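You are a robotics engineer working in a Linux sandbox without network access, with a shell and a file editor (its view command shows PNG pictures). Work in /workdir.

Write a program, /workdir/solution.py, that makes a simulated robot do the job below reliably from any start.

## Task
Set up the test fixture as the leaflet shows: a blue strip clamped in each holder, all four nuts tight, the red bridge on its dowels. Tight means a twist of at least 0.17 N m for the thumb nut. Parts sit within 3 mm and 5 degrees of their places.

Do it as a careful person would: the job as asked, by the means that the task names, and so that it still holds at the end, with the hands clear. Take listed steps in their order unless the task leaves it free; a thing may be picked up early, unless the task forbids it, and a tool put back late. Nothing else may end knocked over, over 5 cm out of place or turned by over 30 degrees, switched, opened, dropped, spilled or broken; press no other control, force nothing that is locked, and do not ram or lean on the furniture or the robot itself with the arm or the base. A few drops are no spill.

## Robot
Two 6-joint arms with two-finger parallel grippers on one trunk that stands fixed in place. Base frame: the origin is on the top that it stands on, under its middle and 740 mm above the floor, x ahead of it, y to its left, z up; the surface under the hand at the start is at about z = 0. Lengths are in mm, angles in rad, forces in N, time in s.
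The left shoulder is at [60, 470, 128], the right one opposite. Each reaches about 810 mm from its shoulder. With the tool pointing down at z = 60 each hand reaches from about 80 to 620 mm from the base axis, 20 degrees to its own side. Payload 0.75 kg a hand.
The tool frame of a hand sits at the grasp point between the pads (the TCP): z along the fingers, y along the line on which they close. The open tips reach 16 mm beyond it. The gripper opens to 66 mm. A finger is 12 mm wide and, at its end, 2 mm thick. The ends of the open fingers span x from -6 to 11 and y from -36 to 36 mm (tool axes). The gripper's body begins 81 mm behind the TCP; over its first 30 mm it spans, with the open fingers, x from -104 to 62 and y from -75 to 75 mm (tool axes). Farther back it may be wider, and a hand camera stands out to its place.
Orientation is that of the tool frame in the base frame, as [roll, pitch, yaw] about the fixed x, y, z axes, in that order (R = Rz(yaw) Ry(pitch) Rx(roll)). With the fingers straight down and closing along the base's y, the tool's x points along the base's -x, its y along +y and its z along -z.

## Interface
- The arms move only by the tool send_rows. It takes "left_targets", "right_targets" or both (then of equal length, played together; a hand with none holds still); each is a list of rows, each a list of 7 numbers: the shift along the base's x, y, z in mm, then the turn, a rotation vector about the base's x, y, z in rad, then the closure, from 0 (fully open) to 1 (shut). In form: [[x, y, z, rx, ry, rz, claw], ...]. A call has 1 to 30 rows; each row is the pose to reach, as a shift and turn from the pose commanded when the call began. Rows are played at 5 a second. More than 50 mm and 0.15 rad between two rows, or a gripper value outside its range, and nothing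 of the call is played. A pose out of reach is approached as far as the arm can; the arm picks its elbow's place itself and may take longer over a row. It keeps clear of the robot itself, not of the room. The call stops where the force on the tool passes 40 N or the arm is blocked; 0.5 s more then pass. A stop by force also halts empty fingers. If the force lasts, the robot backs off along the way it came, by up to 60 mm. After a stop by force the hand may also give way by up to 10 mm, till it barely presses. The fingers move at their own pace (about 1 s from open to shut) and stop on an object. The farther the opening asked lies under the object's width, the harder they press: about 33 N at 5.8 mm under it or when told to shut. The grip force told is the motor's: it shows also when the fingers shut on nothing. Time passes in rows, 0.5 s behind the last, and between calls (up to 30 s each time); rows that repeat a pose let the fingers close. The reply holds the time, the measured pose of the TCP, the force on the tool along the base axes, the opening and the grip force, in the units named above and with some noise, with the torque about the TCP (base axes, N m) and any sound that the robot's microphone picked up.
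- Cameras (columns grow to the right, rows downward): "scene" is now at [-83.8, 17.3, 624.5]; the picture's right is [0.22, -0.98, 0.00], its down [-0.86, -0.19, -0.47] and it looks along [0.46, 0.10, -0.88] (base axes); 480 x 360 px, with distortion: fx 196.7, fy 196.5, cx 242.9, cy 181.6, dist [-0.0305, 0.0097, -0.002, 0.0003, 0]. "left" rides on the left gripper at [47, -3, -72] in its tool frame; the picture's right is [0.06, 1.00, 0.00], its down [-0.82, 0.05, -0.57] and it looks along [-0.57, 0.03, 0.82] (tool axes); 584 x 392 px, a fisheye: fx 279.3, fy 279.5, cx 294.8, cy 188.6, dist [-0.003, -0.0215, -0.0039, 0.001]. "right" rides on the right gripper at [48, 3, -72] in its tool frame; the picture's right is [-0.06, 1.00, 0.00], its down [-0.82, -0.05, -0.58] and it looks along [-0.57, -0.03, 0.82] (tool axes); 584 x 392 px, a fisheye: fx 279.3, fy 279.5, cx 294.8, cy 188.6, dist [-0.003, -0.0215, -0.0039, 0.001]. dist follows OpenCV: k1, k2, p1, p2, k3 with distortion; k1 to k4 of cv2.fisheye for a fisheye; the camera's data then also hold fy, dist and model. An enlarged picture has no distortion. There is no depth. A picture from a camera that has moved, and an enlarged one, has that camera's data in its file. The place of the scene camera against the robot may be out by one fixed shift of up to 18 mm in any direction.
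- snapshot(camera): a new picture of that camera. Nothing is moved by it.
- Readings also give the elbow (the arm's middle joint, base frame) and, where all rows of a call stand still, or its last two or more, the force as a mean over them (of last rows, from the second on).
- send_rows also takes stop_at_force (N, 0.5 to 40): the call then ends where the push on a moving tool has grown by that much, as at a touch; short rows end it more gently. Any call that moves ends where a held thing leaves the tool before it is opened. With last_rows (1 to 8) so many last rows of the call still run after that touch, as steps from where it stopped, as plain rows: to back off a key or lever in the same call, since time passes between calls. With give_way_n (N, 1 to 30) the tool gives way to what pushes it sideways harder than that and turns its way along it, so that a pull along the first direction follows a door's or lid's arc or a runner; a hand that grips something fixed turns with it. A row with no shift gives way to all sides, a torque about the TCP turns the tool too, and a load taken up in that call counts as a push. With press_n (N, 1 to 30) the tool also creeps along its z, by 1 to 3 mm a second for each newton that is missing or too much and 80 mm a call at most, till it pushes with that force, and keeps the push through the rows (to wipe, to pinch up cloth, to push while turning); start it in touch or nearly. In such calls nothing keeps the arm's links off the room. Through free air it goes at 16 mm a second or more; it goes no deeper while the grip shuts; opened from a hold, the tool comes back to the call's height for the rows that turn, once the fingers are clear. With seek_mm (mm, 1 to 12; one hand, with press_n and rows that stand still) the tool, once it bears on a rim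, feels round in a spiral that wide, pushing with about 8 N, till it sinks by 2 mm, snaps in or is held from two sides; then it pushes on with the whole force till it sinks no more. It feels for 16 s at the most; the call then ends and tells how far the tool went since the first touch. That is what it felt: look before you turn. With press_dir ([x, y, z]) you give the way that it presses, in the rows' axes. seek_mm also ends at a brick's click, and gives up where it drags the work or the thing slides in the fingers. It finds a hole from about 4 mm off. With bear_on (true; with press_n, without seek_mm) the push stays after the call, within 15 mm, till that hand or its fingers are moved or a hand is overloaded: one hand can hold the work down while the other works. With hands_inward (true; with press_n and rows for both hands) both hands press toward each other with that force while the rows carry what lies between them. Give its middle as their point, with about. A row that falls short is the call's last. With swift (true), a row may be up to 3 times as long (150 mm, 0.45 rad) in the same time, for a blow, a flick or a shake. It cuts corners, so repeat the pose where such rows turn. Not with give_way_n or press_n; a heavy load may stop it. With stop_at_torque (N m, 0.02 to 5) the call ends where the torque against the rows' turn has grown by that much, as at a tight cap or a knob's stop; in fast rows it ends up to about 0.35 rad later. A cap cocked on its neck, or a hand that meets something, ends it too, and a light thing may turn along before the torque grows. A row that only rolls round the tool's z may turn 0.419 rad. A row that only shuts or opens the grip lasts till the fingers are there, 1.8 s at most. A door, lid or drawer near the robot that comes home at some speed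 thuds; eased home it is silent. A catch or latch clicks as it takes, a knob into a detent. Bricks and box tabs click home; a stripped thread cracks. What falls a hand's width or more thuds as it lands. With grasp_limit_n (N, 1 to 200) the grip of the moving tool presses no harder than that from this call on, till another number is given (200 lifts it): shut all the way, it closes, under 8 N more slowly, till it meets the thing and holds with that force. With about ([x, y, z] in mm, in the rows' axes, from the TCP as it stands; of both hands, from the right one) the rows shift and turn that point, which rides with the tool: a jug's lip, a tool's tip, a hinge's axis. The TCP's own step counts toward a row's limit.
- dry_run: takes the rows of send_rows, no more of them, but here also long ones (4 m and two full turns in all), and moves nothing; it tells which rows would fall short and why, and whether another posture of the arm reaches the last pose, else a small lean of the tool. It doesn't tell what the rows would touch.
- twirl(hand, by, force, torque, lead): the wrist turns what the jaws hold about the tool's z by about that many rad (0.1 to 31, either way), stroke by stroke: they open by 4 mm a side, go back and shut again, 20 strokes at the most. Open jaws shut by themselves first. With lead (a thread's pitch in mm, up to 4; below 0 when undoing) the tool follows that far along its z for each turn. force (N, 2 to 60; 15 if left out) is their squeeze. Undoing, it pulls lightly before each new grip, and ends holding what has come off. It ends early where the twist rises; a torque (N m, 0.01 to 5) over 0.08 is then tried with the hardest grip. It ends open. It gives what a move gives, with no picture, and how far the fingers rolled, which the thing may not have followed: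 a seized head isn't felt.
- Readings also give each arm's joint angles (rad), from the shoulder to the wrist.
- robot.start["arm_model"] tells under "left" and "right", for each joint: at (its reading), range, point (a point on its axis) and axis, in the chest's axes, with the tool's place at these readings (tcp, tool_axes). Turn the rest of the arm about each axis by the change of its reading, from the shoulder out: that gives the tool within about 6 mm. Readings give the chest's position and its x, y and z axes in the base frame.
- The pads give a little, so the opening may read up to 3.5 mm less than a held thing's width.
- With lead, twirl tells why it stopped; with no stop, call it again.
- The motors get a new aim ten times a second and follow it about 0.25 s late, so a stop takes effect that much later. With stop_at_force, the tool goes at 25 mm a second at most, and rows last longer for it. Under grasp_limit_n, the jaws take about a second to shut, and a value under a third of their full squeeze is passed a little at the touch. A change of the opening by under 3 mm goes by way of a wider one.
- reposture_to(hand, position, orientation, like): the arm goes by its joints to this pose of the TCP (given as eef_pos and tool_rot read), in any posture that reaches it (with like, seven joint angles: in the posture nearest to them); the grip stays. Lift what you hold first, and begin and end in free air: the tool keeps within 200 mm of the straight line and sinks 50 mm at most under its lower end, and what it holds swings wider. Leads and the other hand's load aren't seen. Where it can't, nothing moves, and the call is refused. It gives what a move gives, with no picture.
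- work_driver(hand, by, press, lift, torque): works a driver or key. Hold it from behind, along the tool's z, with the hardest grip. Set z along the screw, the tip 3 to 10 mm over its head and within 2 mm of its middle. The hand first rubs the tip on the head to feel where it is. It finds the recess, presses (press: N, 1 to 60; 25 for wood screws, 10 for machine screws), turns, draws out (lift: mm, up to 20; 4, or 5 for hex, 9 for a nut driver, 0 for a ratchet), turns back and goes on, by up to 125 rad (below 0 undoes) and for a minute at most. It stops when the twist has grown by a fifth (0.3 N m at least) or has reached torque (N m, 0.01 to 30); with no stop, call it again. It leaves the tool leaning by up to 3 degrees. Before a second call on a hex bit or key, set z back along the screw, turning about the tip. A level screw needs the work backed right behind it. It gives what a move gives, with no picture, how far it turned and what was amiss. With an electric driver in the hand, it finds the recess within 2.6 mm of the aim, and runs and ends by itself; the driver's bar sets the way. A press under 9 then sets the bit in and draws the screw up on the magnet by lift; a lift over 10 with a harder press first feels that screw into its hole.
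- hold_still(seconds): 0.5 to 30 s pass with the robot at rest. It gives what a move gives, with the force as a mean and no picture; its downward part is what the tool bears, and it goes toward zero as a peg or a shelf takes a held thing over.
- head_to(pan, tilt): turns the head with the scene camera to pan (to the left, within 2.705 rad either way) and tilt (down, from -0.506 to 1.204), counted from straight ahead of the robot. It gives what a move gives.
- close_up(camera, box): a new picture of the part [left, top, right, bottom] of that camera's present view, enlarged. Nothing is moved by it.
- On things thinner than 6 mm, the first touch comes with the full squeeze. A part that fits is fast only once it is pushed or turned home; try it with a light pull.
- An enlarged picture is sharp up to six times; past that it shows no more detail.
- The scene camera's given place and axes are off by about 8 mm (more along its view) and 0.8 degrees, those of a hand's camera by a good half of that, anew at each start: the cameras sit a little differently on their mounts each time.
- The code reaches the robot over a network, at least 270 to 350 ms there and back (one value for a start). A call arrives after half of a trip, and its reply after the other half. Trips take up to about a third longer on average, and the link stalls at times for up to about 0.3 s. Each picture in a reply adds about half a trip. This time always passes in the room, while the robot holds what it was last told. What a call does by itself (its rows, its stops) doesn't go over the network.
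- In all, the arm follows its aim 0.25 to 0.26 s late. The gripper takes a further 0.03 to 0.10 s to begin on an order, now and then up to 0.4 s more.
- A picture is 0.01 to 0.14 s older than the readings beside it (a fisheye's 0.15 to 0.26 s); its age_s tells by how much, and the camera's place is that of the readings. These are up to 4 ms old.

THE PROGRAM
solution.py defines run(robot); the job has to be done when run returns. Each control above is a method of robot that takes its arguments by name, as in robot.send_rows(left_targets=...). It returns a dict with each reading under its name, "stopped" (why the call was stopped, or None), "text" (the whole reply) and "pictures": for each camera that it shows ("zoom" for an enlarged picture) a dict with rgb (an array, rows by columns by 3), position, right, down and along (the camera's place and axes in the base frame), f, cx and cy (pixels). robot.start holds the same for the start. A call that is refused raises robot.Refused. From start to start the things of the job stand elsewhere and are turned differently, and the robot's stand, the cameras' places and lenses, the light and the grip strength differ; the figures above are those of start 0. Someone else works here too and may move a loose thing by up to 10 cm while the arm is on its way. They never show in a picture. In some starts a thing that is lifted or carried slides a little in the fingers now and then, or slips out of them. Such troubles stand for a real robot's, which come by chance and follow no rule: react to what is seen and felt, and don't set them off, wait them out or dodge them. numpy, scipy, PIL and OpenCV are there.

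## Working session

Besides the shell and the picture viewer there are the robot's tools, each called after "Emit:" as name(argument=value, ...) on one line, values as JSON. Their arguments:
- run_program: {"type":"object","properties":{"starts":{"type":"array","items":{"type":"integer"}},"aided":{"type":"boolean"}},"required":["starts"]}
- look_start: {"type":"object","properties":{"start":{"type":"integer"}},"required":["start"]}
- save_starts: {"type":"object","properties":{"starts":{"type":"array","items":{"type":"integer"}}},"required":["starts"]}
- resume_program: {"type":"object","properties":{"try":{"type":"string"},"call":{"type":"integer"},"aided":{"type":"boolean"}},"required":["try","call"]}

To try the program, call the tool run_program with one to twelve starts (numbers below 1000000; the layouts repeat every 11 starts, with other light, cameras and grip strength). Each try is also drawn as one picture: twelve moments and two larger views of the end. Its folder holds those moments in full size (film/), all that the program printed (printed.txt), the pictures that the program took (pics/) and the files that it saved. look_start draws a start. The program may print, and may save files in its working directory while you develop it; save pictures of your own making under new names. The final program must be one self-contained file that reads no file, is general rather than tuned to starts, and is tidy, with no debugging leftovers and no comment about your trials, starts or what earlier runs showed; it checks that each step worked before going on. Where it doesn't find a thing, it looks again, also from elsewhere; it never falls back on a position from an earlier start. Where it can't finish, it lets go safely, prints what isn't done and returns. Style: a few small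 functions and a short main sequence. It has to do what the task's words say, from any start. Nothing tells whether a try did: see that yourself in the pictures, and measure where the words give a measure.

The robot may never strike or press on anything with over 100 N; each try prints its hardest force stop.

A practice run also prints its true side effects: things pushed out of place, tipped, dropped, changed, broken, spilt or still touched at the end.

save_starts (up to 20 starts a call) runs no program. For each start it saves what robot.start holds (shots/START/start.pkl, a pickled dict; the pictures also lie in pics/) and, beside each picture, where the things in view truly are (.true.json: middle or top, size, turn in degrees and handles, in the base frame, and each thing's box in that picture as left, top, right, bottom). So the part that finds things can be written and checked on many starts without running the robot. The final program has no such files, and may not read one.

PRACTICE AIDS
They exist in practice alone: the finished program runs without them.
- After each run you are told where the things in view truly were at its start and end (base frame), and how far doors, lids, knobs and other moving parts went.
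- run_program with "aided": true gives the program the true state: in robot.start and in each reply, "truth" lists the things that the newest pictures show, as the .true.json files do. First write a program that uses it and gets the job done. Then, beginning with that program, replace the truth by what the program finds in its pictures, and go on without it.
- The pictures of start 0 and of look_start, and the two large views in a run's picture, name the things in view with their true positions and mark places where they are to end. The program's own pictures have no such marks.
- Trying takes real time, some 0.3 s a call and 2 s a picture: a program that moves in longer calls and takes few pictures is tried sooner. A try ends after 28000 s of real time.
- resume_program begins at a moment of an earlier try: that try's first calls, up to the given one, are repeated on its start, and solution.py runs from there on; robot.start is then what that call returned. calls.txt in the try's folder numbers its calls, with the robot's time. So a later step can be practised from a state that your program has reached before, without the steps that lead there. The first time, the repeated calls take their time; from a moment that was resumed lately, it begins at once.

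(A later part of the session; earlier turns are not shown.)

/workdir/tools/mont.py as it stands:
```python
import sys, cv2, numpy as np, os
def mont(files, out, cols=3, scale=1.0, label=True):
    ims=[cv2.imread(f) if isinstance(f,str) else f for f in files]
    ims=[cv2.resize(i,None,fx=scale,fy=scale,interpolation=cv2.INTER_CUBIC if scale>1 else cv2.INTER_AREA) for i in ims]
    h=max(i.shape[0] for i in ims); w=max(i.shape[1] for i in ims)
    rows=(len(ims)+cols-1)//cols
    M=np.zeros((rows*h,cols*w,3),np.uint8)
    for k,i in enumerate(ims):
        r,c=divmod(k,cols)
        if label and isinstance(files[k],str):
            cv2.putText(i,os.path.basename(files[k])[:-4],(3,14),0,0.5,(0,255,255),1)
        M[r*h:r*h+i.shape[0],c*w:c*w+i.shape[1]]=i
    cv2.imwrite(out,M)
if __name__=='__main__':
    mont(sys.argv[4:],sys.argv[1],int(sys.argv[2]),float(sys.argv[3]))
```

View /workdir/tmp/a.png

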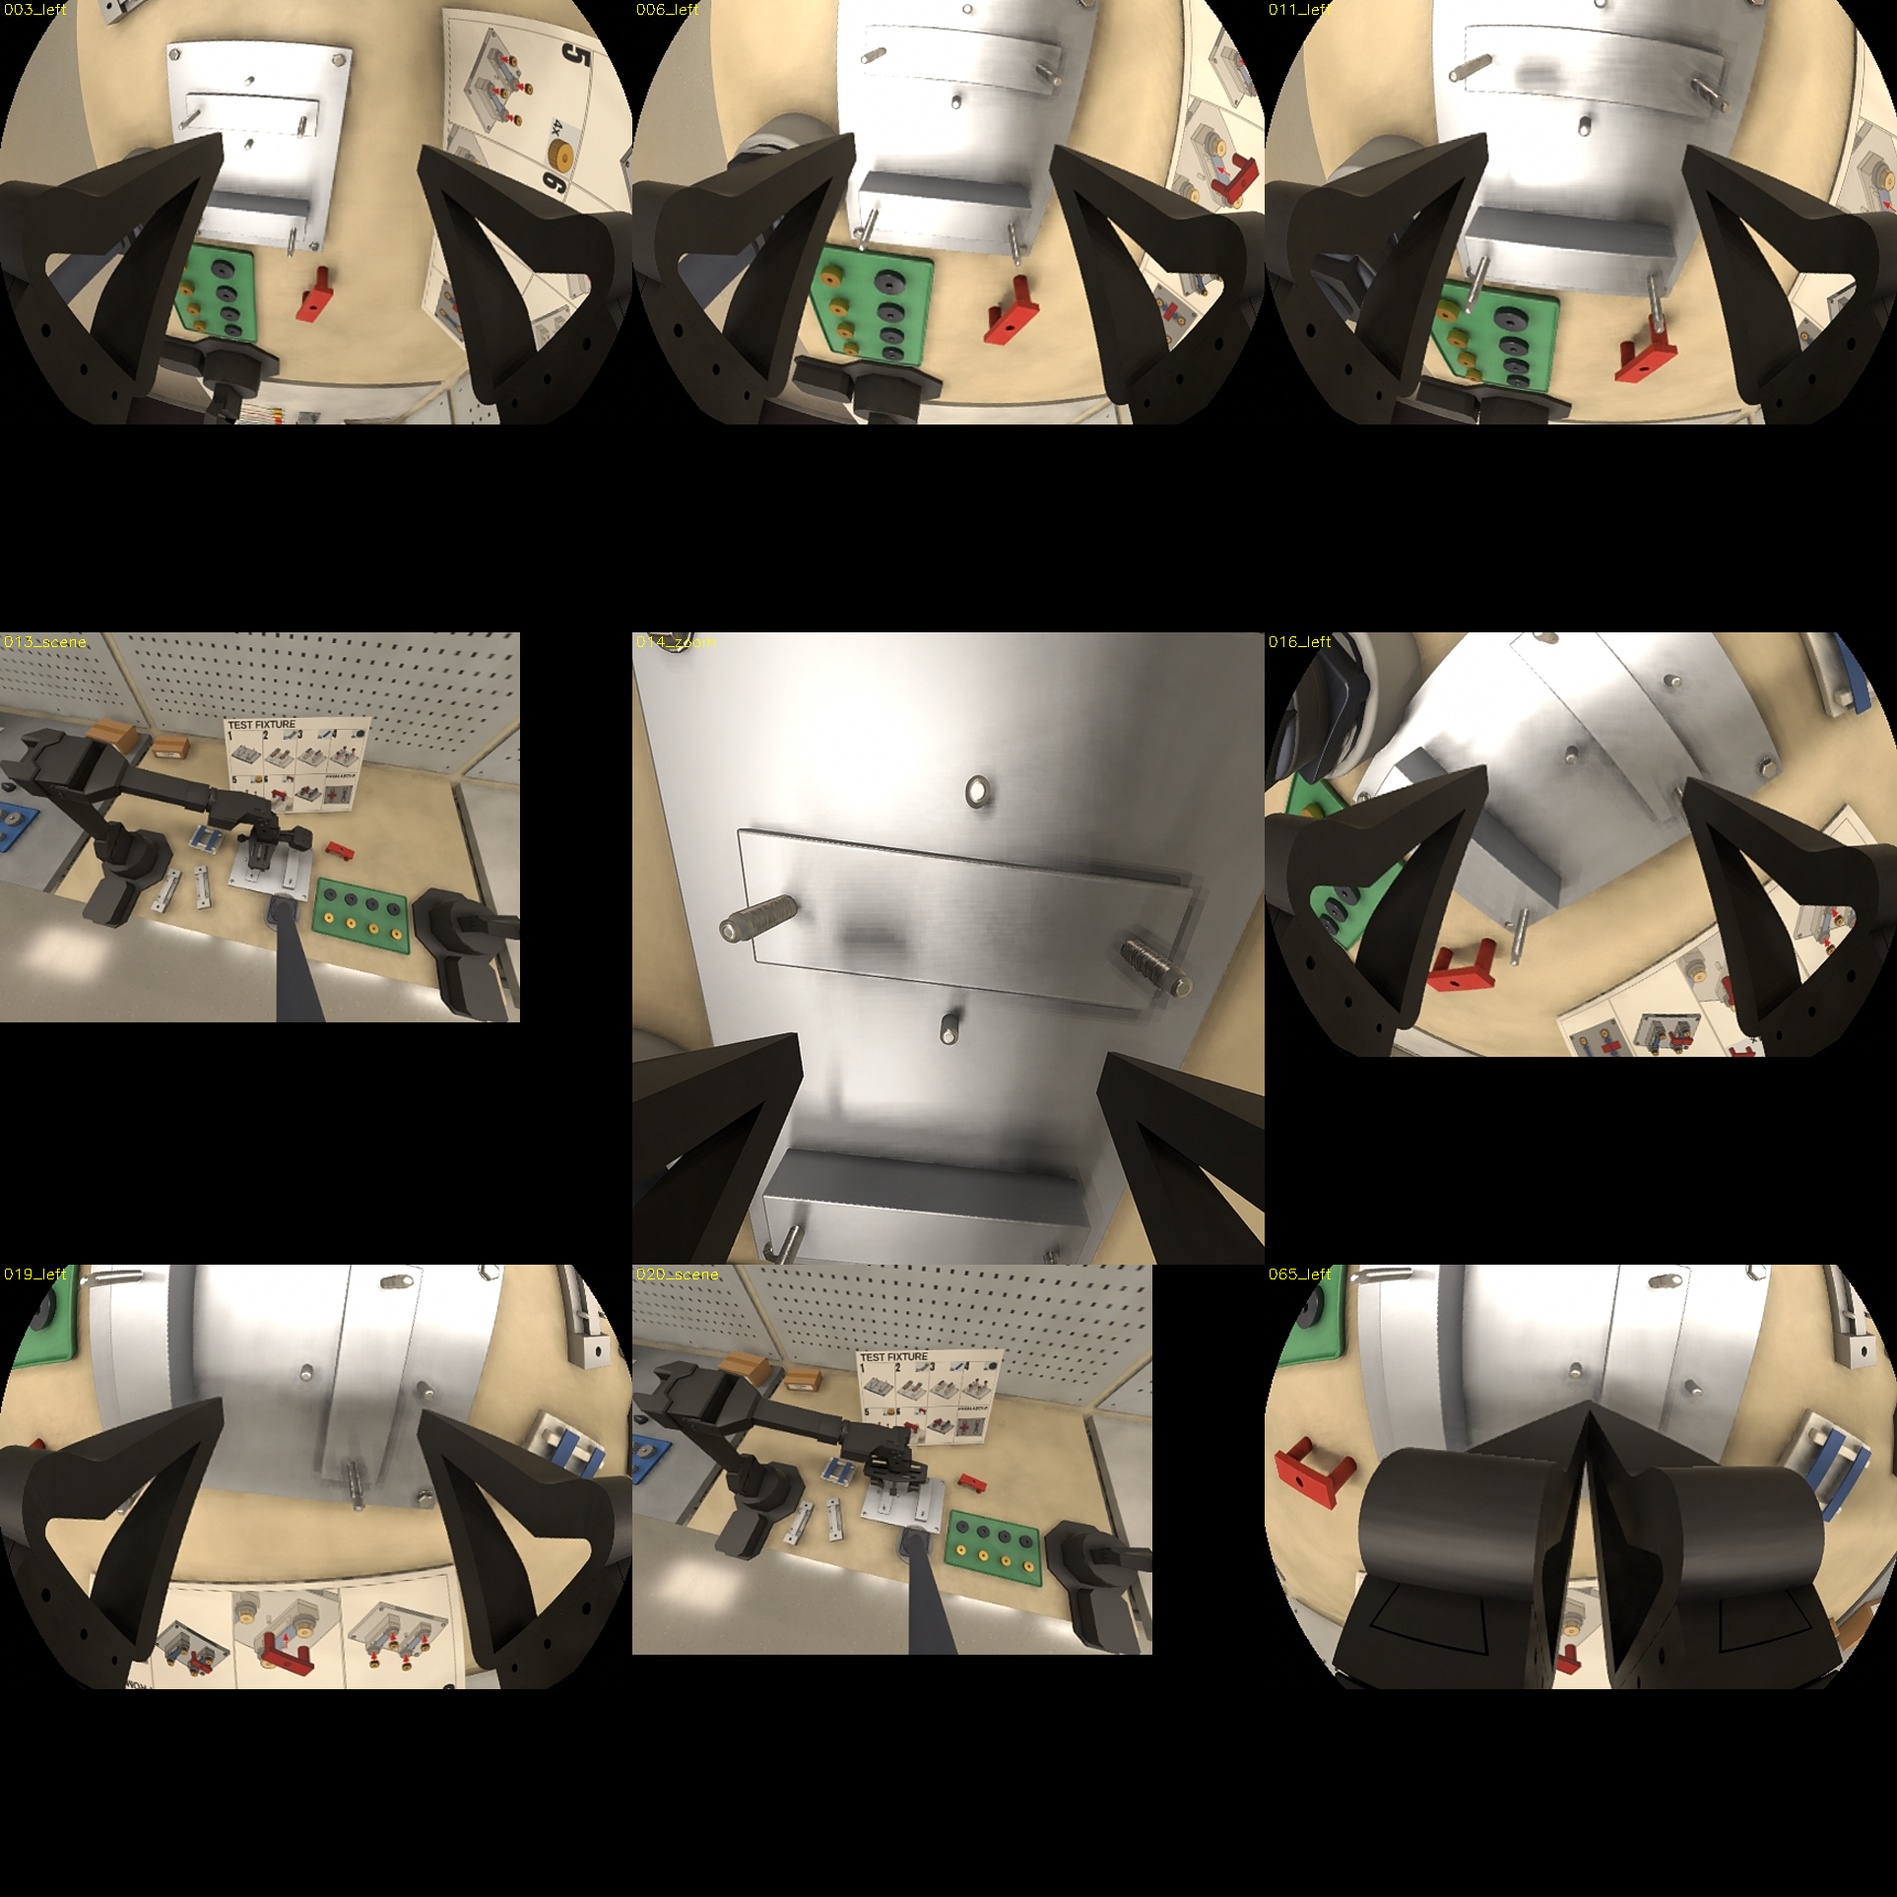

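```bash
cd /workdir; cat > tools/lib1.py <<'EOF'
import numpy as np, time, pickle, os
from scipy.spatial.transform import Rotation as Rot
np.set_printoptions(precision=2,suppress=True,linewidth=200)
def pose(p=(0,0,0),w=(0,0,0)):
    T=np.eye(4);T[:3,:3]=Rot.from_rotvec(w).as_matrix();T[:3,3]=p;return T
def down(p,yaw): return pose(p,(0,0,yaw))@np.diag([-1.,1,-1,1])
def diff(A,B): return np.r_[A[:3,3]-B[:3,3],Rot.from_matrix(A[:3,:3]@B[:3,:3].T).as_rotvec()]
class Kin:
    def __init__(s,start,side):
        m=start['arm_model'][side]; k=[0,1,3,4,5,6]
        s.at=np.array(m['at'])[k]; c=np.array([0,0,128.])
        s.pt=np.array(m['point'])[k]+c; s.ax=np.array(m['axis'])[k]; s.ax/=np.linalg.norm(s.ax,axis=1)[:,None]
        s.T0=np.eye(4); s.T0[:3,:3]=Rot.from_matrix(np.array(m['tool_axes']).T).as_matrix(); s.T0[:3,3]=np.array(m['tcp'])+c
    def fk(s,q,jac=False):
        T=np.eye(4);A=[];P=[]
        for a,p,d in zip(s.ax,s.pt,q-s.at):
            A.append(T[:3,:3]@a);P.append(T[:3,:3]@p+T[:3,3])
            T=T@pose(p,a*d)@pose(-p)
        T=T@s.T0
        if not jac: return T
        A=np.array(A);return T,np.c_[np.cross(A,T[:3,3]-np.array(P)),A].T
    def ik(s,T,q):
        q=np.array(q,float)
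        for i in range(20):
            F,J=s.fk(q,True); d=np.linalg.solve(J,diff(T,F)); q+=d*min(1,.4/abs(d).max())
            if abs(d).max()<1e-6:break
        return q
LOG=[]
class Arm:
    def __init__(s,robot,side):
        s.robot,s.side,s.r,s.claw=robot,side,robot.start,0.
        s.k=Kin(robot.start,side); s.cmd=s.T
    def g(s,k): return np.array(s.r[s.side+'_'+k])
    @property
    def T(s): return pose(s.g('eef_pos'),Rot.from_euler('xyz',s.g('tool_rot')).as_rotvec())
    @property
    def q(s): return s.k.ik(s.T,s.g('joint angles')[[0,1,3,4,5,6]])
    def log(s,tag,**k): LOG.append(dict(tag=tag,side=s.side,cmd=s.cmd.copy(),T=s.T,r=s.r,**k))
    def rows(s,rows,**k):
        s.r=s.robot.send_rows(**{s.side+'_targets':[[float(x) for x in r] for r in rows]},**k)
        e=np.array(rows[-1]); c=pose(s.cmd[:3,3]+e[:3],e[3:6]); c[:3,:3]=c[:3,:3]@s.cmd[:3,:3]; s.cmd=c
        if s.r['stopped']: print('STOP',s.r['stopped'])
    def command(s,T,step=35,hold=0,tag='move',**k):
        d=diff(T,s.cmd)
        n=int(min(30-hold,max(1,np.ceil(max(np.linalg.norm(d[:3])/step,np.linalg.norm(d[3:])/.14)))))
        s.rows([[*(d*min(1,i/n)),s.claw] for i in range(1,n+1+hold)],**k); s.log(tag)
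    def repost(s,T):
        s.r=s.robot.reposture_to(hand=s.side,position=list(T[:3,3]),orientation=list(Rot.from_matrix(T[:3,:3]).as_euler('xyz')),like=list(s.g('joint angles'))); s.cmd=T.copy(); s.log('repost')
    def pic(s,box=None):
        p=s.robot.snapshot(camera=s.side)['pictures'][s.side] if box is None else s.robot.close_up(camera=s.side,box=box)['pictures']['zoom']
        s.log('pic',pic=p); return p
EOF
cat tools/lib1.py - > solution.py <<'EOF'
def run(robot):
  try:
    rng=np.random.default_rng(1)
    c=robot.start['pictures']['scene']
    for P,h in (([130,0,10],62),([110,250,10],80),([110,-250,10],80)):
        v=np.array(P)-c['position']; u=c['cx']+c['f']*(v@c['right'])/(v@c['along']); w=c['cy']+c['f']*(v@c['down'])/(v@c['along']); h*=c['f']/200
        LOG.append(dict(tag='scene',pic=robot.close_up(camera='scene',box=[u-h,w-h*.75,u+h,w+h*.75])['pictures']['zoom']))
    for side,sg in (('left',1),('right',-1)):
        a=Arm(robot,side)
        a.command(down([250,sg*300,230],-sg*.7))
        a.repost(down([190,sg*100,180],-sg*.7)); print(a.r['text'],diff(a.T,a.cmd))
        for p,y in (([170,sg*50,170],-sg*.7),([150,0,170],0),([160,sg*60,170],-sg*1.57),([140,70,110],0),([140,-40,110],0),([190,0,110],-sg*2.4),([130,sg*60,110],-sg*1.57),([180,-sg*30,110],-sg*1.57),([110,0,110],0),([150,0,110],sg*.7),([150,0,110],-sg*.7)):
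            a.command(down(p,y),hold=2); print(p,y,diff(a.T,a.cmd)*[1,1,1,57,57,57],a.g('contact_force'))
            a.pic(); a.pic([110,0,480,260])
        q=a.k.ik(a.cmd,a.q)
        for sgn in [1]*8+[-1]*14+[1]*14:
            q=q+sgn*np.array([.002,.002,-.002,.003,.003,.003]); a.command(a.k.fk(q),tag='step')
        a.r=robot.hold_still(seconds=3); a.log('still')
        a.command(down([200,sg*250,200],-sg*.7));a.pic()
        a.command(down([300,sg*400,230],0))
  finally:
    pickle.dump(dict(start=robot.start,log=LOG),open('log.pkl','wb'))
EOF
```

```text
(no output)
```

Emit:
run_program(starts=[0,1,4,8], aided=true)

```text
start 0: the program ran to its end; ended at 182 s after 153 calls; force stops 1, the hardest at 40 N; side effects: none; picture: runs/004_start0/film.png
truly, at the start (base frame, mm): strip holder middle [24.0, 239.0, 11.0], turned -65.0 degrees; test strip middle [177.0, 303.0, 21.0], turned -97.0 degrees; clamp disc middle [80.0, -131.0, 9.0], turned -92.0 degrees; clamp disc middle [79.0, -191.0, 9.0], turned -92.0 degrees; strip holder middle [-8.0, 336.0, 11.0], turned -93.0 degrees; test strip middle [171.0, 253.0, 21.0], turned -97.0 degrees; clamp disc middle [77.0, -251.0, 9.0], turned -92.0 degrees; clamp disc middle [76.0, -311.0, 9.0], turned -92.0 degrees; shadow bridge middle [213.0, -145.0, 23.0], turned -105.0 degrees; thumb nut middle [14.0, -130.0, 12.0], turned -92.0 degrees; thumb nut middle [13.0, -189.0, 12.0], turned -92.0 degrees; thumb nut middle [11.0, -249.0, 12.0], turned -92.0 degrees; thumb nut middle [10.0, -309.0, 12.0], turned -92.0 degrees; strip carton middle [540.0, 560.0, 23.0], turned -83.0 degrees; strip rest middle [174.0, 278.0, 10.0], turned -97.0 degrees; gear carton middle [540.0, 820.0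, 35.0], turned -97.0 degrees
truly, at the end (base frame, mm): strip holder middle [24.0, 239.0, 11.0], turned -65.0 degrees; test strip middle [177.0, 303.0, 21.0], turned -97.0 degrees; clamp disc middle [80.0, -131.0, 9.0], turned -92.0 degrees; clamp disc middle [79.0, -191.0, 9.0], turned -92.0 degrees; strip holder middle [-8.0, 336.0, 11.0], turned -93.0 degrees; test strip middle [171.0, 253.0, 21.0], turned -97.0 degrees; clamp disc middle [77.0, -251.0, 9.0], turned -92.0 degrees; clamp disc middle [76.0, -311.0, 9.0], turned -92.0 degrees; shadow bridge middle [213.0, -145.0, 23.0], turned -105.0 degrees; thumb nut middle [14.0, -130.0, 12.0], turned -92.0 degrees; thumb nut middle [13.0, -189.0, 12.0], turned -92.0 degrees; thumb nut middle [11.0, -249.0, 12.0], turned -92.0 degrees; thumb nut middle [10.0, -309.0, 12.0], turned -92.0 degrees; strip rest middle [174.0, 278.0, 10.0], turned -97.0 degrees; strip carton middle [540.0, 560.0, 23.0], turned -83.0 degrees; clamp tray middle [46.0, -220.0, 5.0], turned -92.0 degrees
70] -1.57 [ -1.    -0.5  -12.5    1.88   0.44   0.26] [  3.3 -14.    1.8]
[140, 70, 110] 0 [ 1.    0.8  -7.6   1.29  0.23 -0.03] [ 2.1 -7.9  1.3]
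[140, -40, 110] 0 [ 0.9   4.6  -7.8   1.12  0.11 -0.02] [-2.8 15.4 -2.3]
[190, 0, 110] -2.4 [ -1.8    1.5  -17.     2.1    0.54   0.21] [  3.4 -14.1  -2.3]
[130, 60, 110] -1.57 [  0.8    1.9  -13.3    1.88   0.21  -0.03] [  2.7 -14.3  -0.1]
[180, -30, 110] -1.57 [-1.5   2.4  -6.8   0.91  0.09  0.08] [-3.6 16.1 -2.8]
[110, 0, 110] 0 [ -0.7    2.   -16.3    1.97   0.22  -0.21] [  1.3 -11.7  -2.1]
[150, 0, 110] 0.7 [-0.2   3.   -8.5   1.13  0.21 -0.13] [-2.2 11.3 -2.5]
[150, 0, 110] -0.7 [-0.5   3.2  -8.3   1.25  0.29  0.19] [-0.5  8.6 -2.6]
time: 96.1
left_eef_pos: [298.8, 398.9, 227.0]
left_tool_rot: [3.138, -0.009, 3.14]
left_contact_force: [-4.7, 1.2, -2.6]
left_wrist_torque: [-0.14, -0.1, 0.04]
left_finger_gap: 65.7
left_gripper_force: 0.0
left_joint angles: [0.29, -0.356, 0.0, 1.937, -0.002, 1.571, 0.288]
left_elbow: [11.6, 482.8, 429.5]
right_eef_pos: [188.5, -104.1, 174.2]
right_tool_rot: [-3.13, -0.016, -2.436]
right_contact_force: [-3.9, -9.8, -3.3]
right_wrist_torque: [-0.32, 0.08, 0.01]
right_finger_gap: 66.1
right_gripper_force: 0.0
right_joint angles: [1.234, 0.12, 0.0, 1.6, -0.002, 1.442, 0.527]
right_elbow: [92.3, -379.5, 418.6]
chest position: [-0.0, 0.1, 127.8]
chest axes: [[1.0, 0.0, 0.0], [0.0, 1.0, 0.0], [0.0, 0.0, 1.0]]
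head pan, tilt: [0.222, 1.077] [-1.5  -4.1  -5.8  -0.02  0.    0.01]
[170, -50, 170] 0.7 [-0.2  -3.   -6.5  -0.83  0.05  0.21] [ -3.3 -11.7  -3.3]
[150, 0, 170] 0 [ 0.6  -2.5  -7.5  -1.06  0.   -0.09] [-0.3 -6.5  0.4]
[160, -60, 170] 1.57 [ -1.2    0.1  -13.    -1.94   0.49  -0.09] [ 2.6 15.3  0.6]
[140, 70, 110] 0 [ 0.5  -2.7  -8.1  -1.    0.11 -0.03] [ -3.5 -20.4  -2.2]
[140, -40, 110] 0 [ -1.2   -1.3  -13.6   -1.97   0.29  -0.09] [ 2.2 15.  -0.9]
[190, 0, 110] 2.4 [-2.7  -2.8  -7.4  -1.    0.22  0.09] [ -3.7 -14.5  -2. ]
[130, -60, 110] 1.57 [  0.3   -1.1  -13.1   -1.71   0.32   0.14] [ 2.6 14.4 -0.9]
[180, 30, 110] 1.57 [-1.3  -5.3  -6.4  -0.68  0.21 -0.08] [ -3.5 -16.1  -2.2]
STOP stopped in row 8 (right hand): the force on the tool passed its limit at 40 N (the readings are from after the stop); the commanded pose is now the measured one
[110, 0, 110] 0 [ 53.3   20.9  -17.4   -0.39  -1.08  48.82] [-0.3 -5.2 -2.6]
[150, 0, 110] -0.7 [ 51.    20.5  -15.5   -1.26  -0.69  49.56] [ -3.6 -14.7  -0.9]
[150, 0, 110] 0.7 [ 52.    21.5  -21.     0.09  -0.08  48.94] [ 1.4  3.4 -0.7]

start 1: the program ran to its end; ended at 191 s after 153 calls; force stops 0; side effects: none; picture: runs/004_start1/film.png
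truly, at the start (base frame, mm): strip holder middle [200.0, -183.0, 11.0], turned 82.0 degrees; test strip middle [63.0, -218.0, 21.0], turned 84.0 degrees; clamp disc middle [192.0, 196.0, 9.0], turned 94.0 degrees; clamp disc middle [188.0, 255.0, 9.0], turned 94.0 degrees; strip holder middle [255.0, -273.0, 11.0], turned 74.0 degrees; test strip middle [68.0, -168.0, 21.0], turned 84.0 degrees; clamp disc middle [184.0, 315.0, 9.0], turned 94.0 degrees; clamp disc middle [180.0, 375.0, 9.0], turned 94.0 degrees; shadow bridge middle [17.0, 239.0, 23.0], turned 123.0 degrees; thumb nut middle [258.0, 200.0, 12.0], turned 94.0 degrees; thumb nut middle [254.0, 260.0, 12.0], turned 94.0 degrees; thumb nut middle [250.0, 320.0, 12.0], turned 94.0 degrees; thumb nut middle [246.0, 379.0, 12.0], turned 94.0 degrees; clamp tray middle [218.0, 287.0, 5.0], turned 94.0 degrees
truly, at the end (base frame, mm): strip holder middle [200.0, -183.0, 11.0], turned 82.0 degrees; test strip middle [63.0, -218.0, 21.0], turned 84.0 degrees; clamp disc middle [192.0, 196.0, 9.0], turned 94.0 degrees; clamp disc middle [188.0, 255.0, 9.0], turned 94.0 degrees; strip holder middle [255.0, -273.0, 11.0], turned 74.0 degrees; test strip middle [68.0, -168.0, 21.0], turned 84.0 degrees; clamp disc middle [184.0, 315.0, 9.0], turned 94.0 degrees; clamp disc middle [180.0, 375.0, 9.0], turned 94.0 degrees; shadow bridge middle [17.0, 239.0, 23.0], turned 123.0 degrees; thumb nut middle [258.0, 200.0, 12.0], turned 94.0 degrees; thumb nut middle [254.0, 260.0, 12.0], turned 94.0 degrees; thumb nut middle [250.0, 320.0, 12.0], turned 94.0 degrees; thumb nut middle [246.0, 379.0, 12.0], turned 94.0 degrees; clamp tray middle [218.0, 287.0, 5.0], turned 94.0 degrees; strip rest middle [66.0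, -193.0, 10.0], turned 84.0 degrees
 0.  ]
[170, 50, 170] -0.7 [-1.9   3.6  -5.5   0.62  0.15  0.14] [-3.3 12.  -3.3]
[150, 0, 170] 0 [ 0.6   1.9  -6.    1.06  0.28 -0.21] [-2.7 16.3 -4.6]
[160, 60, 170] -1.57 [ -0.7   -0.4  -12.7    2.11   0.55   0.26] [  2.2 -15.3   3. ]
[140, 70, 110] 0 [ 1.1   1.3  -8.1   1.52  0.4  -0.1 ] [ 1.6 -9.7  1.1]
[140, -40, 110] 0 [ 1.2   4.2  -8.2   1.    0.28 -0.09] [-2.1 17.9 -2.8]
[190, 0, 110] -2.4 [ -1.9    1.9  -18.     1.99   0.66   0.09] [  4.2 -18.6   0.1]
[130, 60, 110] -1.57 [  5.     1.7  -12.2    1.54   0.02  -0.26] [  4.9 -15.   -2. ]
[180, -30, 110] -1.57 [-0.9   4.2  -8.8   0.85  0.21  0.02] [-3.3 10.3 -0.6]
[110, 0, 110] 0 [  1.6    1.9  -16.1    1.97   0.28  -0.04] [ 1.3 -8.2 -3.8]
[150, 0, 110] 0.7 [-2.    3.   -8.3   1.14  0.29 -0.3 ] [-2.9 13.  -2.1]
[150, 0, 110] -0.7 [-1.8   2.5  -7.7   1.17  0.28  0.3 ] [-2.9 11.6 -2.6]
time: 100.2
left_eef_pos: [298.4, 399.7, 226.9]
left_tool_rot: [3.14, -0.009, 3.137]
left_contact_force: [-4.4, 1.4, -4.3]
left_wrist_torque: [-0.06, -0.24, 0.03]
left_finger_gap: 66.1
left_gripper_force: 0.1
left_joint angles: [0.286, -0.358, 0.0, 1.939, 0.002, 1.571, 0.279]
left_elbow: [12.6, 483.5, 430.7]
right_eef_pos: [188.3, -104.8, 174.0]
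right_tool_rot: [-3.133, -0.018, -2.438]
right_contact_force: [-3.1, -9.9, -2.4]
right_wrist_torque: [-0.28, 0.19, 0.03]
right_finger_gap: 66.2
right_gripper_force: 0.0
right_joint angles: [1.232, 0.119, 0.0, 1.604, 0.002, 1.438, 0.527]
right_elbow: [87.6, -379.1, 417.0]
chest position: [-0.0, 0.1, 127.8]
chest axes: [[1.0, 0.0, 0.0], [0.0, 1.0, 0.0], [0.0, 0.0, 1.0]]
head pan, tilt: [0.099, 1.201] [-1.7  -4.8  -6.   -0.02  0.01  0.  ]
[170, -50, 170] 0.7 [ 0.3  -3.8  -9.8  -0.85  0.33  0.32] [ -3.1 -12.2  -3.4]
[150, 0, 170] 0 [-1.1  -2.3  -9.1  -0.78  0.28  0.49] [ -3.6 -15.1  -4.5]
[160, -60, 170] 1.57 [ -1.2    1.2  -12.9   -1.71   0.38  -0.09] [ 2.9 12.7  0.5]
[140, 70, 110] 0 [ 0.7  -3.4  -9.6  -0.95  0.11  0.09] [ -2.5 -21.   -3.6]
[140, -40, 110] 0 [ -0.7   -0.7  -13.5   -1.91   0.28   0.04] [ 2.7 15.2 -0.1]
[190, 0, 110] 2.4 [-2.7  -2.8  -8.4  -0.8   0.19 -0.08] [ -4.2 -13.3  -1.9]
[130, -60, 110] 1.57 [ -0.6   -2.5  -12.    -1.82   0.43   0.14] [ 3.3 13.9 -0.2]
[180, 30, 110] 1.57 [-1.1  -5.   -8.5  -1.03  0.32 -0.14] [ -4.4 -17.2  -2.9]
[110, 0, 110] 0 [  2.1   -2.1  -16.6   -2.37   0.17   0.21] [ 2.6 18.1 -0.6]
[150, 0, 110] -0.7 [ -1.1   -3.8  -11.3   -1.51   0.38   0.24] [-2.5 -8.5 -2.6]
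[150, 0, 110] 0.7 [ -0.4   -3.   -10.5   -1.3    0.17  -0.41] [ 0.8  2.3 -0.6]

start 4: the program ran to its end; ended at 189 s after 153 calls; force stops 1, the hardest at 46 N; side effects: none; picture: runs/004_start4/film.png
truly, at the start (base frame, mm): strip holder middle [46.0, 222.0, 11.0], turned -80.0 degrees; test strip middle [233.0, 303.0, 21.0], turned -91.0 degrees; clamp disc middle [113.0, -145.0, 9.0], turned -95.0 degrees; clamp disc middle [108.0, -205.0, 9.0], turned -95.0 degrees; strip holder middle [73.0, 308.0, 11.0], turned -92.0 degrees; test strip middle [232.0, 253.0, 21.0], turned -91.0 degrees; clamp disc middle [103.0, -265.0, 9.0], turned -95.0 degrees; clamp disc middle [99.0, -324.0, 9.0], turned -95.0 degrees; shadow bridge middle [262.0, -155.0, 23.0], turned -95.0 degrees; thumb nut middle [47.0, -140.0, 12.0], turned -95.0 degrees; thumb nut middle [42.0, -199.0, 12.0], turned -95.0 degrees; thumb nut middle [38.0, -259.0, 12.0], turned -95.0 degrees; thumb nut middle [33.0, -319.0, 12.0], turned -95.0 degrees; strip rest middle [233.0, 278.0, 10.0], turned -91.0 degrees; strip carton middle [540.0, 560.0, 23.0], turned -83.0 degrees; clamp tray middle [74.0, -232.0, 5.0], turned -95.0 degrees
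truly, at the end (base frame, mm): strip holder middle [46.0, 222.0, 11.0], turned -80.0 degrees; test strip middle [233.0, 303.0, 21.0], turned -91.0 degrees; clamp disc middle [113.0, -145.0, 9.0], turned -95.0 degrees; clamp disc middle [108.0, -205.0, 9.0], turned -95.0 degrees; strip holder middle [73.0, 308.0, 11.0], turned -92.0 degrees; test strip middle [232.0, 253.0, 21.0], turned -91.0 degrees; clamp disc middle [103.0, -265.0, 9.0], turned -95.0 degrees; clamp disc middle [99.0, -324.0, 9.0], turned -95.0 degrees; shadow bridge middle [262.0, -155.0, 23.0], turned -95.0 degrees; thumb nut middle [47.0, -140.0, 12.0], turned -95.0 degrees; thumb nut middle [42.0, -199.0, 12.0], turned -95.0 degrees; thumb nut middle [38.0, -259.0, 12.0], turned -95.0 degrees; thumb nut middle [33.0, -319.0, 12.0], turned -95.0 degrees; strip rest middle [233.0, 278.0, 10.0], turned -91.0 degrees; clamp tray middle [74.0, -232.0, 5.0], turned -95.0 degrees; strip carton middle [540.0, 560.0, 23.0], turned -83.0 degrees
0.49   0.09] [  1.6 -10.8  -1.6]
[140, 70, 110] 0 [ 1.5   0.8  -8.1   1.29  0.28 -0.04] [ 2.4 -9.1  1.8]
[140, -40, 110] 0 [ 0.8   2.9  -7.4   1.12  0.17 -0.04] [-3.3 17.8 -2.4]
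STOP stopped in row 18 (left hand): the force on the tool passed its limit at 46 N (the readings are from after the stop); the commanded pose is now the measured one
[190, 0, 110] -2.4 [-30.3    6.8  -15.7    5.43   0.57  21.68] [ 1.1 -3.6  0.4]
[130, 60, 110] -1.57 [-27.5    8.8  -18.6    4.28   3.89  21.57] [  2.7 -14.7  -0.2]
[180, -30, 110] -1.57 [-31.3   14.   -15.3    3.96   4.26  22.15] [-5.3 20.1 -2.7]
[110, 0, 110] 0 [-28.5    8.2  -21.3   -1.99   2.59  21.73] [  1.4 -16.4  -0.5]
[150, 0, 110] 0.7 [-30.5   10.3  -21.4   -3.03  -0.91  21.44] [  1.4 -10.7  -0.2]
[150, 0, 110] -0.7 [-30.1   10.2  -13.8   -0.6    4.28  21.75] [-2.  14.3 -1.9]
time: 98.3
left_eef_pos: [269.9, 406.2, 219.2]
left_tool_rot: [-3.089, -0.068, -2.759]
left_contact_force: [-4.4, 1.1, -5.0]
left_wrist_torque: [-0.12, -0.24, 0.07]
left_finger_gap: 66.0
left_gripper_force: 0.1
left_joint angles: [0.22, -0.445, 0.0, 2.037, 0.082, 1.578, 0.604]
left_elbow: [-12.8, 485.2, 426.1]
right_eef_pos: [187.7, -104.2, 174.0]
right_tool_rot: [-3.131, -0.019, -2.436]
right_contact_force: [-4.0, -9.2, -1.1]
right_wrist_torque: [-0.26, 0.22, 0.0]
right_finger_gap: 66.0
right_gripper_force: 0.0
right_joint angles: [1.234, 0.12, 0.0, 1.6, 0.0, 1.443, 0.529]
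right_elbow: [91.0, -382.9, 419.1]
chest position: [0.0, 0.2, 127.9]
chest axes: [[1.0, 0.0, 0.0], [0.0, 1.0, 0.0], [0.0, 0.0, 1.0]]
head pan, tilt: [-0.087, 1.201]
stops so far: 1, the hardest at 46 N [-2.3  -4.2  -6.   -0.02  0.01  0.01]
[170, -50, 170] 0.7 [ 0.5  -2.4  -6.   -0.9   0.13  0.21] [ -3.2 -12.3  -3.3]
[150, 0, 170] 0 [ 1.2  -1.7  -6.9  -0.89  0.17  0.21] [ -3.1 -14.4  -4.6]
[160, -60, 170] 1.57 [ -0.8    0.6  -13.1   -2.11   0.49  -0.15] [ 3.1 15.1  1.3]
[140, 70, 110] 0 [ 0.9  -2.3  -7.1  -0.83  0.23  0.09] [ -3.3 -19.5  -3.8]
[140, -40, 110] 0 [ -1.7   0.  -12.4  -1.8   0.4   0.1] [ 2.5 15.1  0.2]
[190, 0, 110] 2.4 [-1.8  -2.1  -7.6  -0.88  0.27  0.09] [ -2.3 -10.7  -1.5]
[130, -60, 110] 1.57 [ -0.4   -1.9  -12.1   -2.11   0.37   0.25] [ 2.4 13.8 -0.7]
[180, 30, 110] 1.57 [-1.7  -2.7  -9.7  -0.91  0.21 -0.08] [ -4.4 -16.5  -3. ]
[110, 0, 110] 0 [ -0.2   -2.1  -15.9   -1.97   0.22   0.21] [ 1.1 17.4 -0.5]
[150, 0, 110] -0.7 [ 0.1  -3.6  -7.3  -1.1   0.25  0.3 ] [ -3.1 -12.9  -2.3]
[150, 0, 110] 0.7 [ 0.1  -2.9  -6.8  -1.05  0.31 -0.13] [-1.8 -6.6 -1. ]

start 8: the program ran to its end; ended at 186 s after 153 calls; force stops 1, the hardest at 44 N; side effects: none; picture: runs/004_start8/film.png
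truly, at the start (base frame, mm): strip holder middle [205.0, -198.0, 11.0], turned 75.0 degrees; test strip middle [-13.0, -260.0, 21.0], turned 104.0 degrees; clamp disc middle [184.0, 193.0, 9.0], turned 83.0 degrees; clamp disc middle [191.0, 253.0, 9.0], turned 83.0 degrees; strip holder middle [223.0, -300.0, 11.0], turned 68.0 degrees; test strip middle [-25.0, -212.0, 21.0], turned 104.0 degrees; clamp disc middle [199.0, 312.0, 9.0], turned 83.0 degrees; clamp disc middle [206.0, 372.0, 9.0], turned 83.0 degrees; shadow bridge middle [-27.0, 116.0, 23.0], turned 106.0 degrees; thumb nut middle [249.0, 185.0, 12.0], turned 83.0 degrees; thumb nut middle [257.0, 244.0, 12.0], turned 83.0 degrees; thumb nut middle [264.0, 304.0, 12.0], turned 83.0 degrees; thumb nut middle [272.0, 364.0, 12.0], turned 83.0 degrees; clamp tray middle [227.0, 278.0, 5.0], turned 83.0 degrees
truly, at the end (base frame, mm): strip holder middle [205.0, -198.0, 11.0], turned 75.0 degrees; test strip middle [-13.0, -260.0, 21.0], turned 104.0 degrees; clamp disc middle [184.0, 193.0, 9.0], turned 83.0 degrees; clamp disc middle [191.0, 253.0, 9.0], turned 83.0 degrees; strip holder middle [223.0, -300.0, 11.0], turned 68.0 degrees; test strip middle [-25.0, -212.0, 21.0], turned 104.0 degrees; clamp disc middle [199.0, 312.0, 9.0], turned 83.0 degrees; clamp disc middle [206.0, 372.0, 9.0], turned 83.0 degrees; shadow bridge middle [-27.0, 116.0, 23.0], turned 106.0 degrees; thumb nut middle [249.0, 185.0, 12.0], turned 83.0 degrees; thumb nut middle [257.0, 244.0, 12.0], turned 83.0 degrees; thumb nut middle [264.0, 304.0, 12.0], turned 83.0 degrees; thumb nut middle [272.0, 364.0, 12.0], turned 83.0 degrees; clamp tray middle [227.0, 278.0, 5.0], turned 83.0 degrees; strip rest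 middle [-19.0, -236.0, 10.0], turned 104.0 degrees
 [  3.9 -15.9   1.8]
[140, 70, 110] 0 [ 0.1   1.6  -8.7   1.46  0.17  0.09] [ 1.1 -9.1  1.3]
[140, -40, 110] 0 [ 0.8   3.4  -8.1   1.12  0.11  0.03] [-2.5 17.9 -2.7]
[190, 0, 110] -2.4 [ -1.5    1.1  -16.9    1.98   0.51   0.21] [  4.7 -19.   -1. ]
[130, 60, 110] -1.57 [  0.9    1.7  -12.1    1.6    0.38  -0.03] [  2.6 -13.9  -1.2]
STOP stopped in row 3 (left hand): the force on the tool passed its limit at 44 N (the readings are from after the stop); the commanded pose is now the measured one
[180, -30, 110] -1.57 [-48.7   86.7  -11.     5.12   1.45   6.  ] [ 1.9 -9.   6.7]
[110, 0, 110] 0 [-44.8   85.6  -13.2    0.43   3.62   5.54] [  1.8 -16.8  -1.8]
[150, 0, 110] 0.7 [-48.4   86.2  -13.4   -1.61   2.32   4.64] [  1.9 -12.9  -0.3]
[150, 0, 110] -0.7 [-47.6   88.8   -8.8    2.14   3.6    5.23] [-1.4 10.3 -0.8]
time: 97.3
left_eef_pos: [250.1, 484.1, 222.1]
left_tool_rot: [-3.126, -0.075, -3.054]
left_contact_force: [-4.6, -1.0, -3.1]
left_wrist_torque: [-0.05, -0.02, 0.04]
left_finger_gap: 66.0
left_gripper_force: 0.0
left_joint angles: [-0.091, -0.508, 0.0, 2.073, 0.016, 1.653, -0.002]
left_elbow: [-36.8, 462.9, 419.8]
right_eef_pos: [188.1, -104.1, 174.0]
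right_tool_rot: [-3.135, -0.016, -2.435]
right_contact_force: [-3.6, -9.9, -2.9]
right_wrist_torque: [-0.26, 0.15, 0.01]
right_finger_gap: 65.8
right_gripper_force: 0.0
right_joint angles: [1.232, 0.119, 0.0, 1.604, 0.002, 1.438, 0.525]
right_elbow: [88.8, -381.3, 414.8]
chest position: [-0.0, -0.1, 128.2]
chest axes: [[1.0, 0.0, 0.0], [0.0, 1.0, 0.0], [0.0, 0.0, 1.0]]
head pan, tilt: [0.14, 1.201]
stops so far: 1, the hardest at 44 N [-1.9  -4.1  -6.   -0.02  0.01  0.01]
[170, -50, 170] 0.7 [-0.8  -4.   -6.9  -0.89  0.29  0.09] [ -3.6 -12.9  -4.2]
[150, 0, 170] 0 [ 0.1  -2.7  -6.8  -0.83  0.23  0.32] [ -2.3 -15.4  -4.2]
[160, -60, 170] 1.57 [  0.     0.2  -12.6   -1.59   0.38  -0.26] [ 3.9 15.   1.4]
[140, 70, 110] 0 [-0.1  -2.9  -9.   -0.89  0.11  0.32] [ -2.3 -20.9  -3.6]
[140, -40, 110] 0 [ -0.2   -1.8  -14.1   -1.86   0.4   -0.08] [ 2.1 15.6 -0.7]
[190, 0, 110] 2.4 [-1.6  -2.7  -6.9  -0.84  0.23 -0.31] [ -5.  -13.4  -2.9]
[130, -60, 110] 1.57 [  0.2   -2.1  -12.    -1.71   0.21   0.03] [ 2.6 14.8 -0.2]
[180, 30, 110] 1.57 [-1.6  -3.4  -8.6  -0.85  0.15 -0.14] [ -4. -17.  -2.]
[110, 0, 110] 0 [  1.1   -1.6  -16.2   -2.2    0.17  -0.2 ] [ 2.8 17.8 -0.5]
[150, 0, 110] -0.7 [-1.1  -3.3  -9.9  -1.51  0.38  0.3 ] [ -2.4 -10.3  -3.2]
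[150, 0, 110] 0.7 [-0.9  -2.5  -9.6  -1.22  0.24 -0.19] [0.3 3.9 1.1]
```

```bash
cd /workdir; ls runs/004_start1/pics/*.png | head -60 | xargs -n1 basename | tr '\n' ' '; python3 - <<'EOF'
import sys; sys.path.insert(0,'tools')
import pickle,cv2
from mont import mont
L=pickle.load(open('runs/004_start1/log.pkl','rb'))['log']
P=[l['pic']['rgb'][...,::-1].copy() for l in L if l['tag']=='pic']
print([(l['pic']['f'],l['pic']['cx'],l['pic']['cy'],l['pic']['age_s']) for l in L if l['tag']=='pic'][:4])
mont([P[i] for i in (1,3,7,9,13,15)],'tmp/a.png',3,1)
EOF
```

```text
000_left.png 000_right.png 000_scene.png 001_zoom.png 002_zoom.png 003_zoom.png 008_left.png 009_zoom.png 011_left.png 013_zoom.png 015_left.png 017_zoom.png 019_left.png 020_zoom.png 023_left.png 024_zoom.png 027_left.png 028_zoom.png 030_left.png 031_zoom.png 034_left.png 035_zoom.png 037_left.png 039_zoom.png 041_left.png 042_zoom.png 045_left.png 046_zoom.png 093_left.png 099_right.png 100_zoom.png 103_right.png 104_zoom.png 106_right.png 107_zoom.png 110_right.png 111_zoom.png 114_right.png 115_zoom.png 117_right.png 118_zoom.png 121_right.png 122_zoom.png 124_right.png 125_zoom.png 128_right.png 129_zoom.png 131_right.png 132_zoom.png 135_right.png 136_zoom.png 180_right.png [(279.3, 294.8, 188.6, 0.185), (286.3, 291.4, 395.9, 0.217), (279.3, 294.8, 188.6, 0.217), (286.3, 291.4, 395.9, 0.191)]
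```

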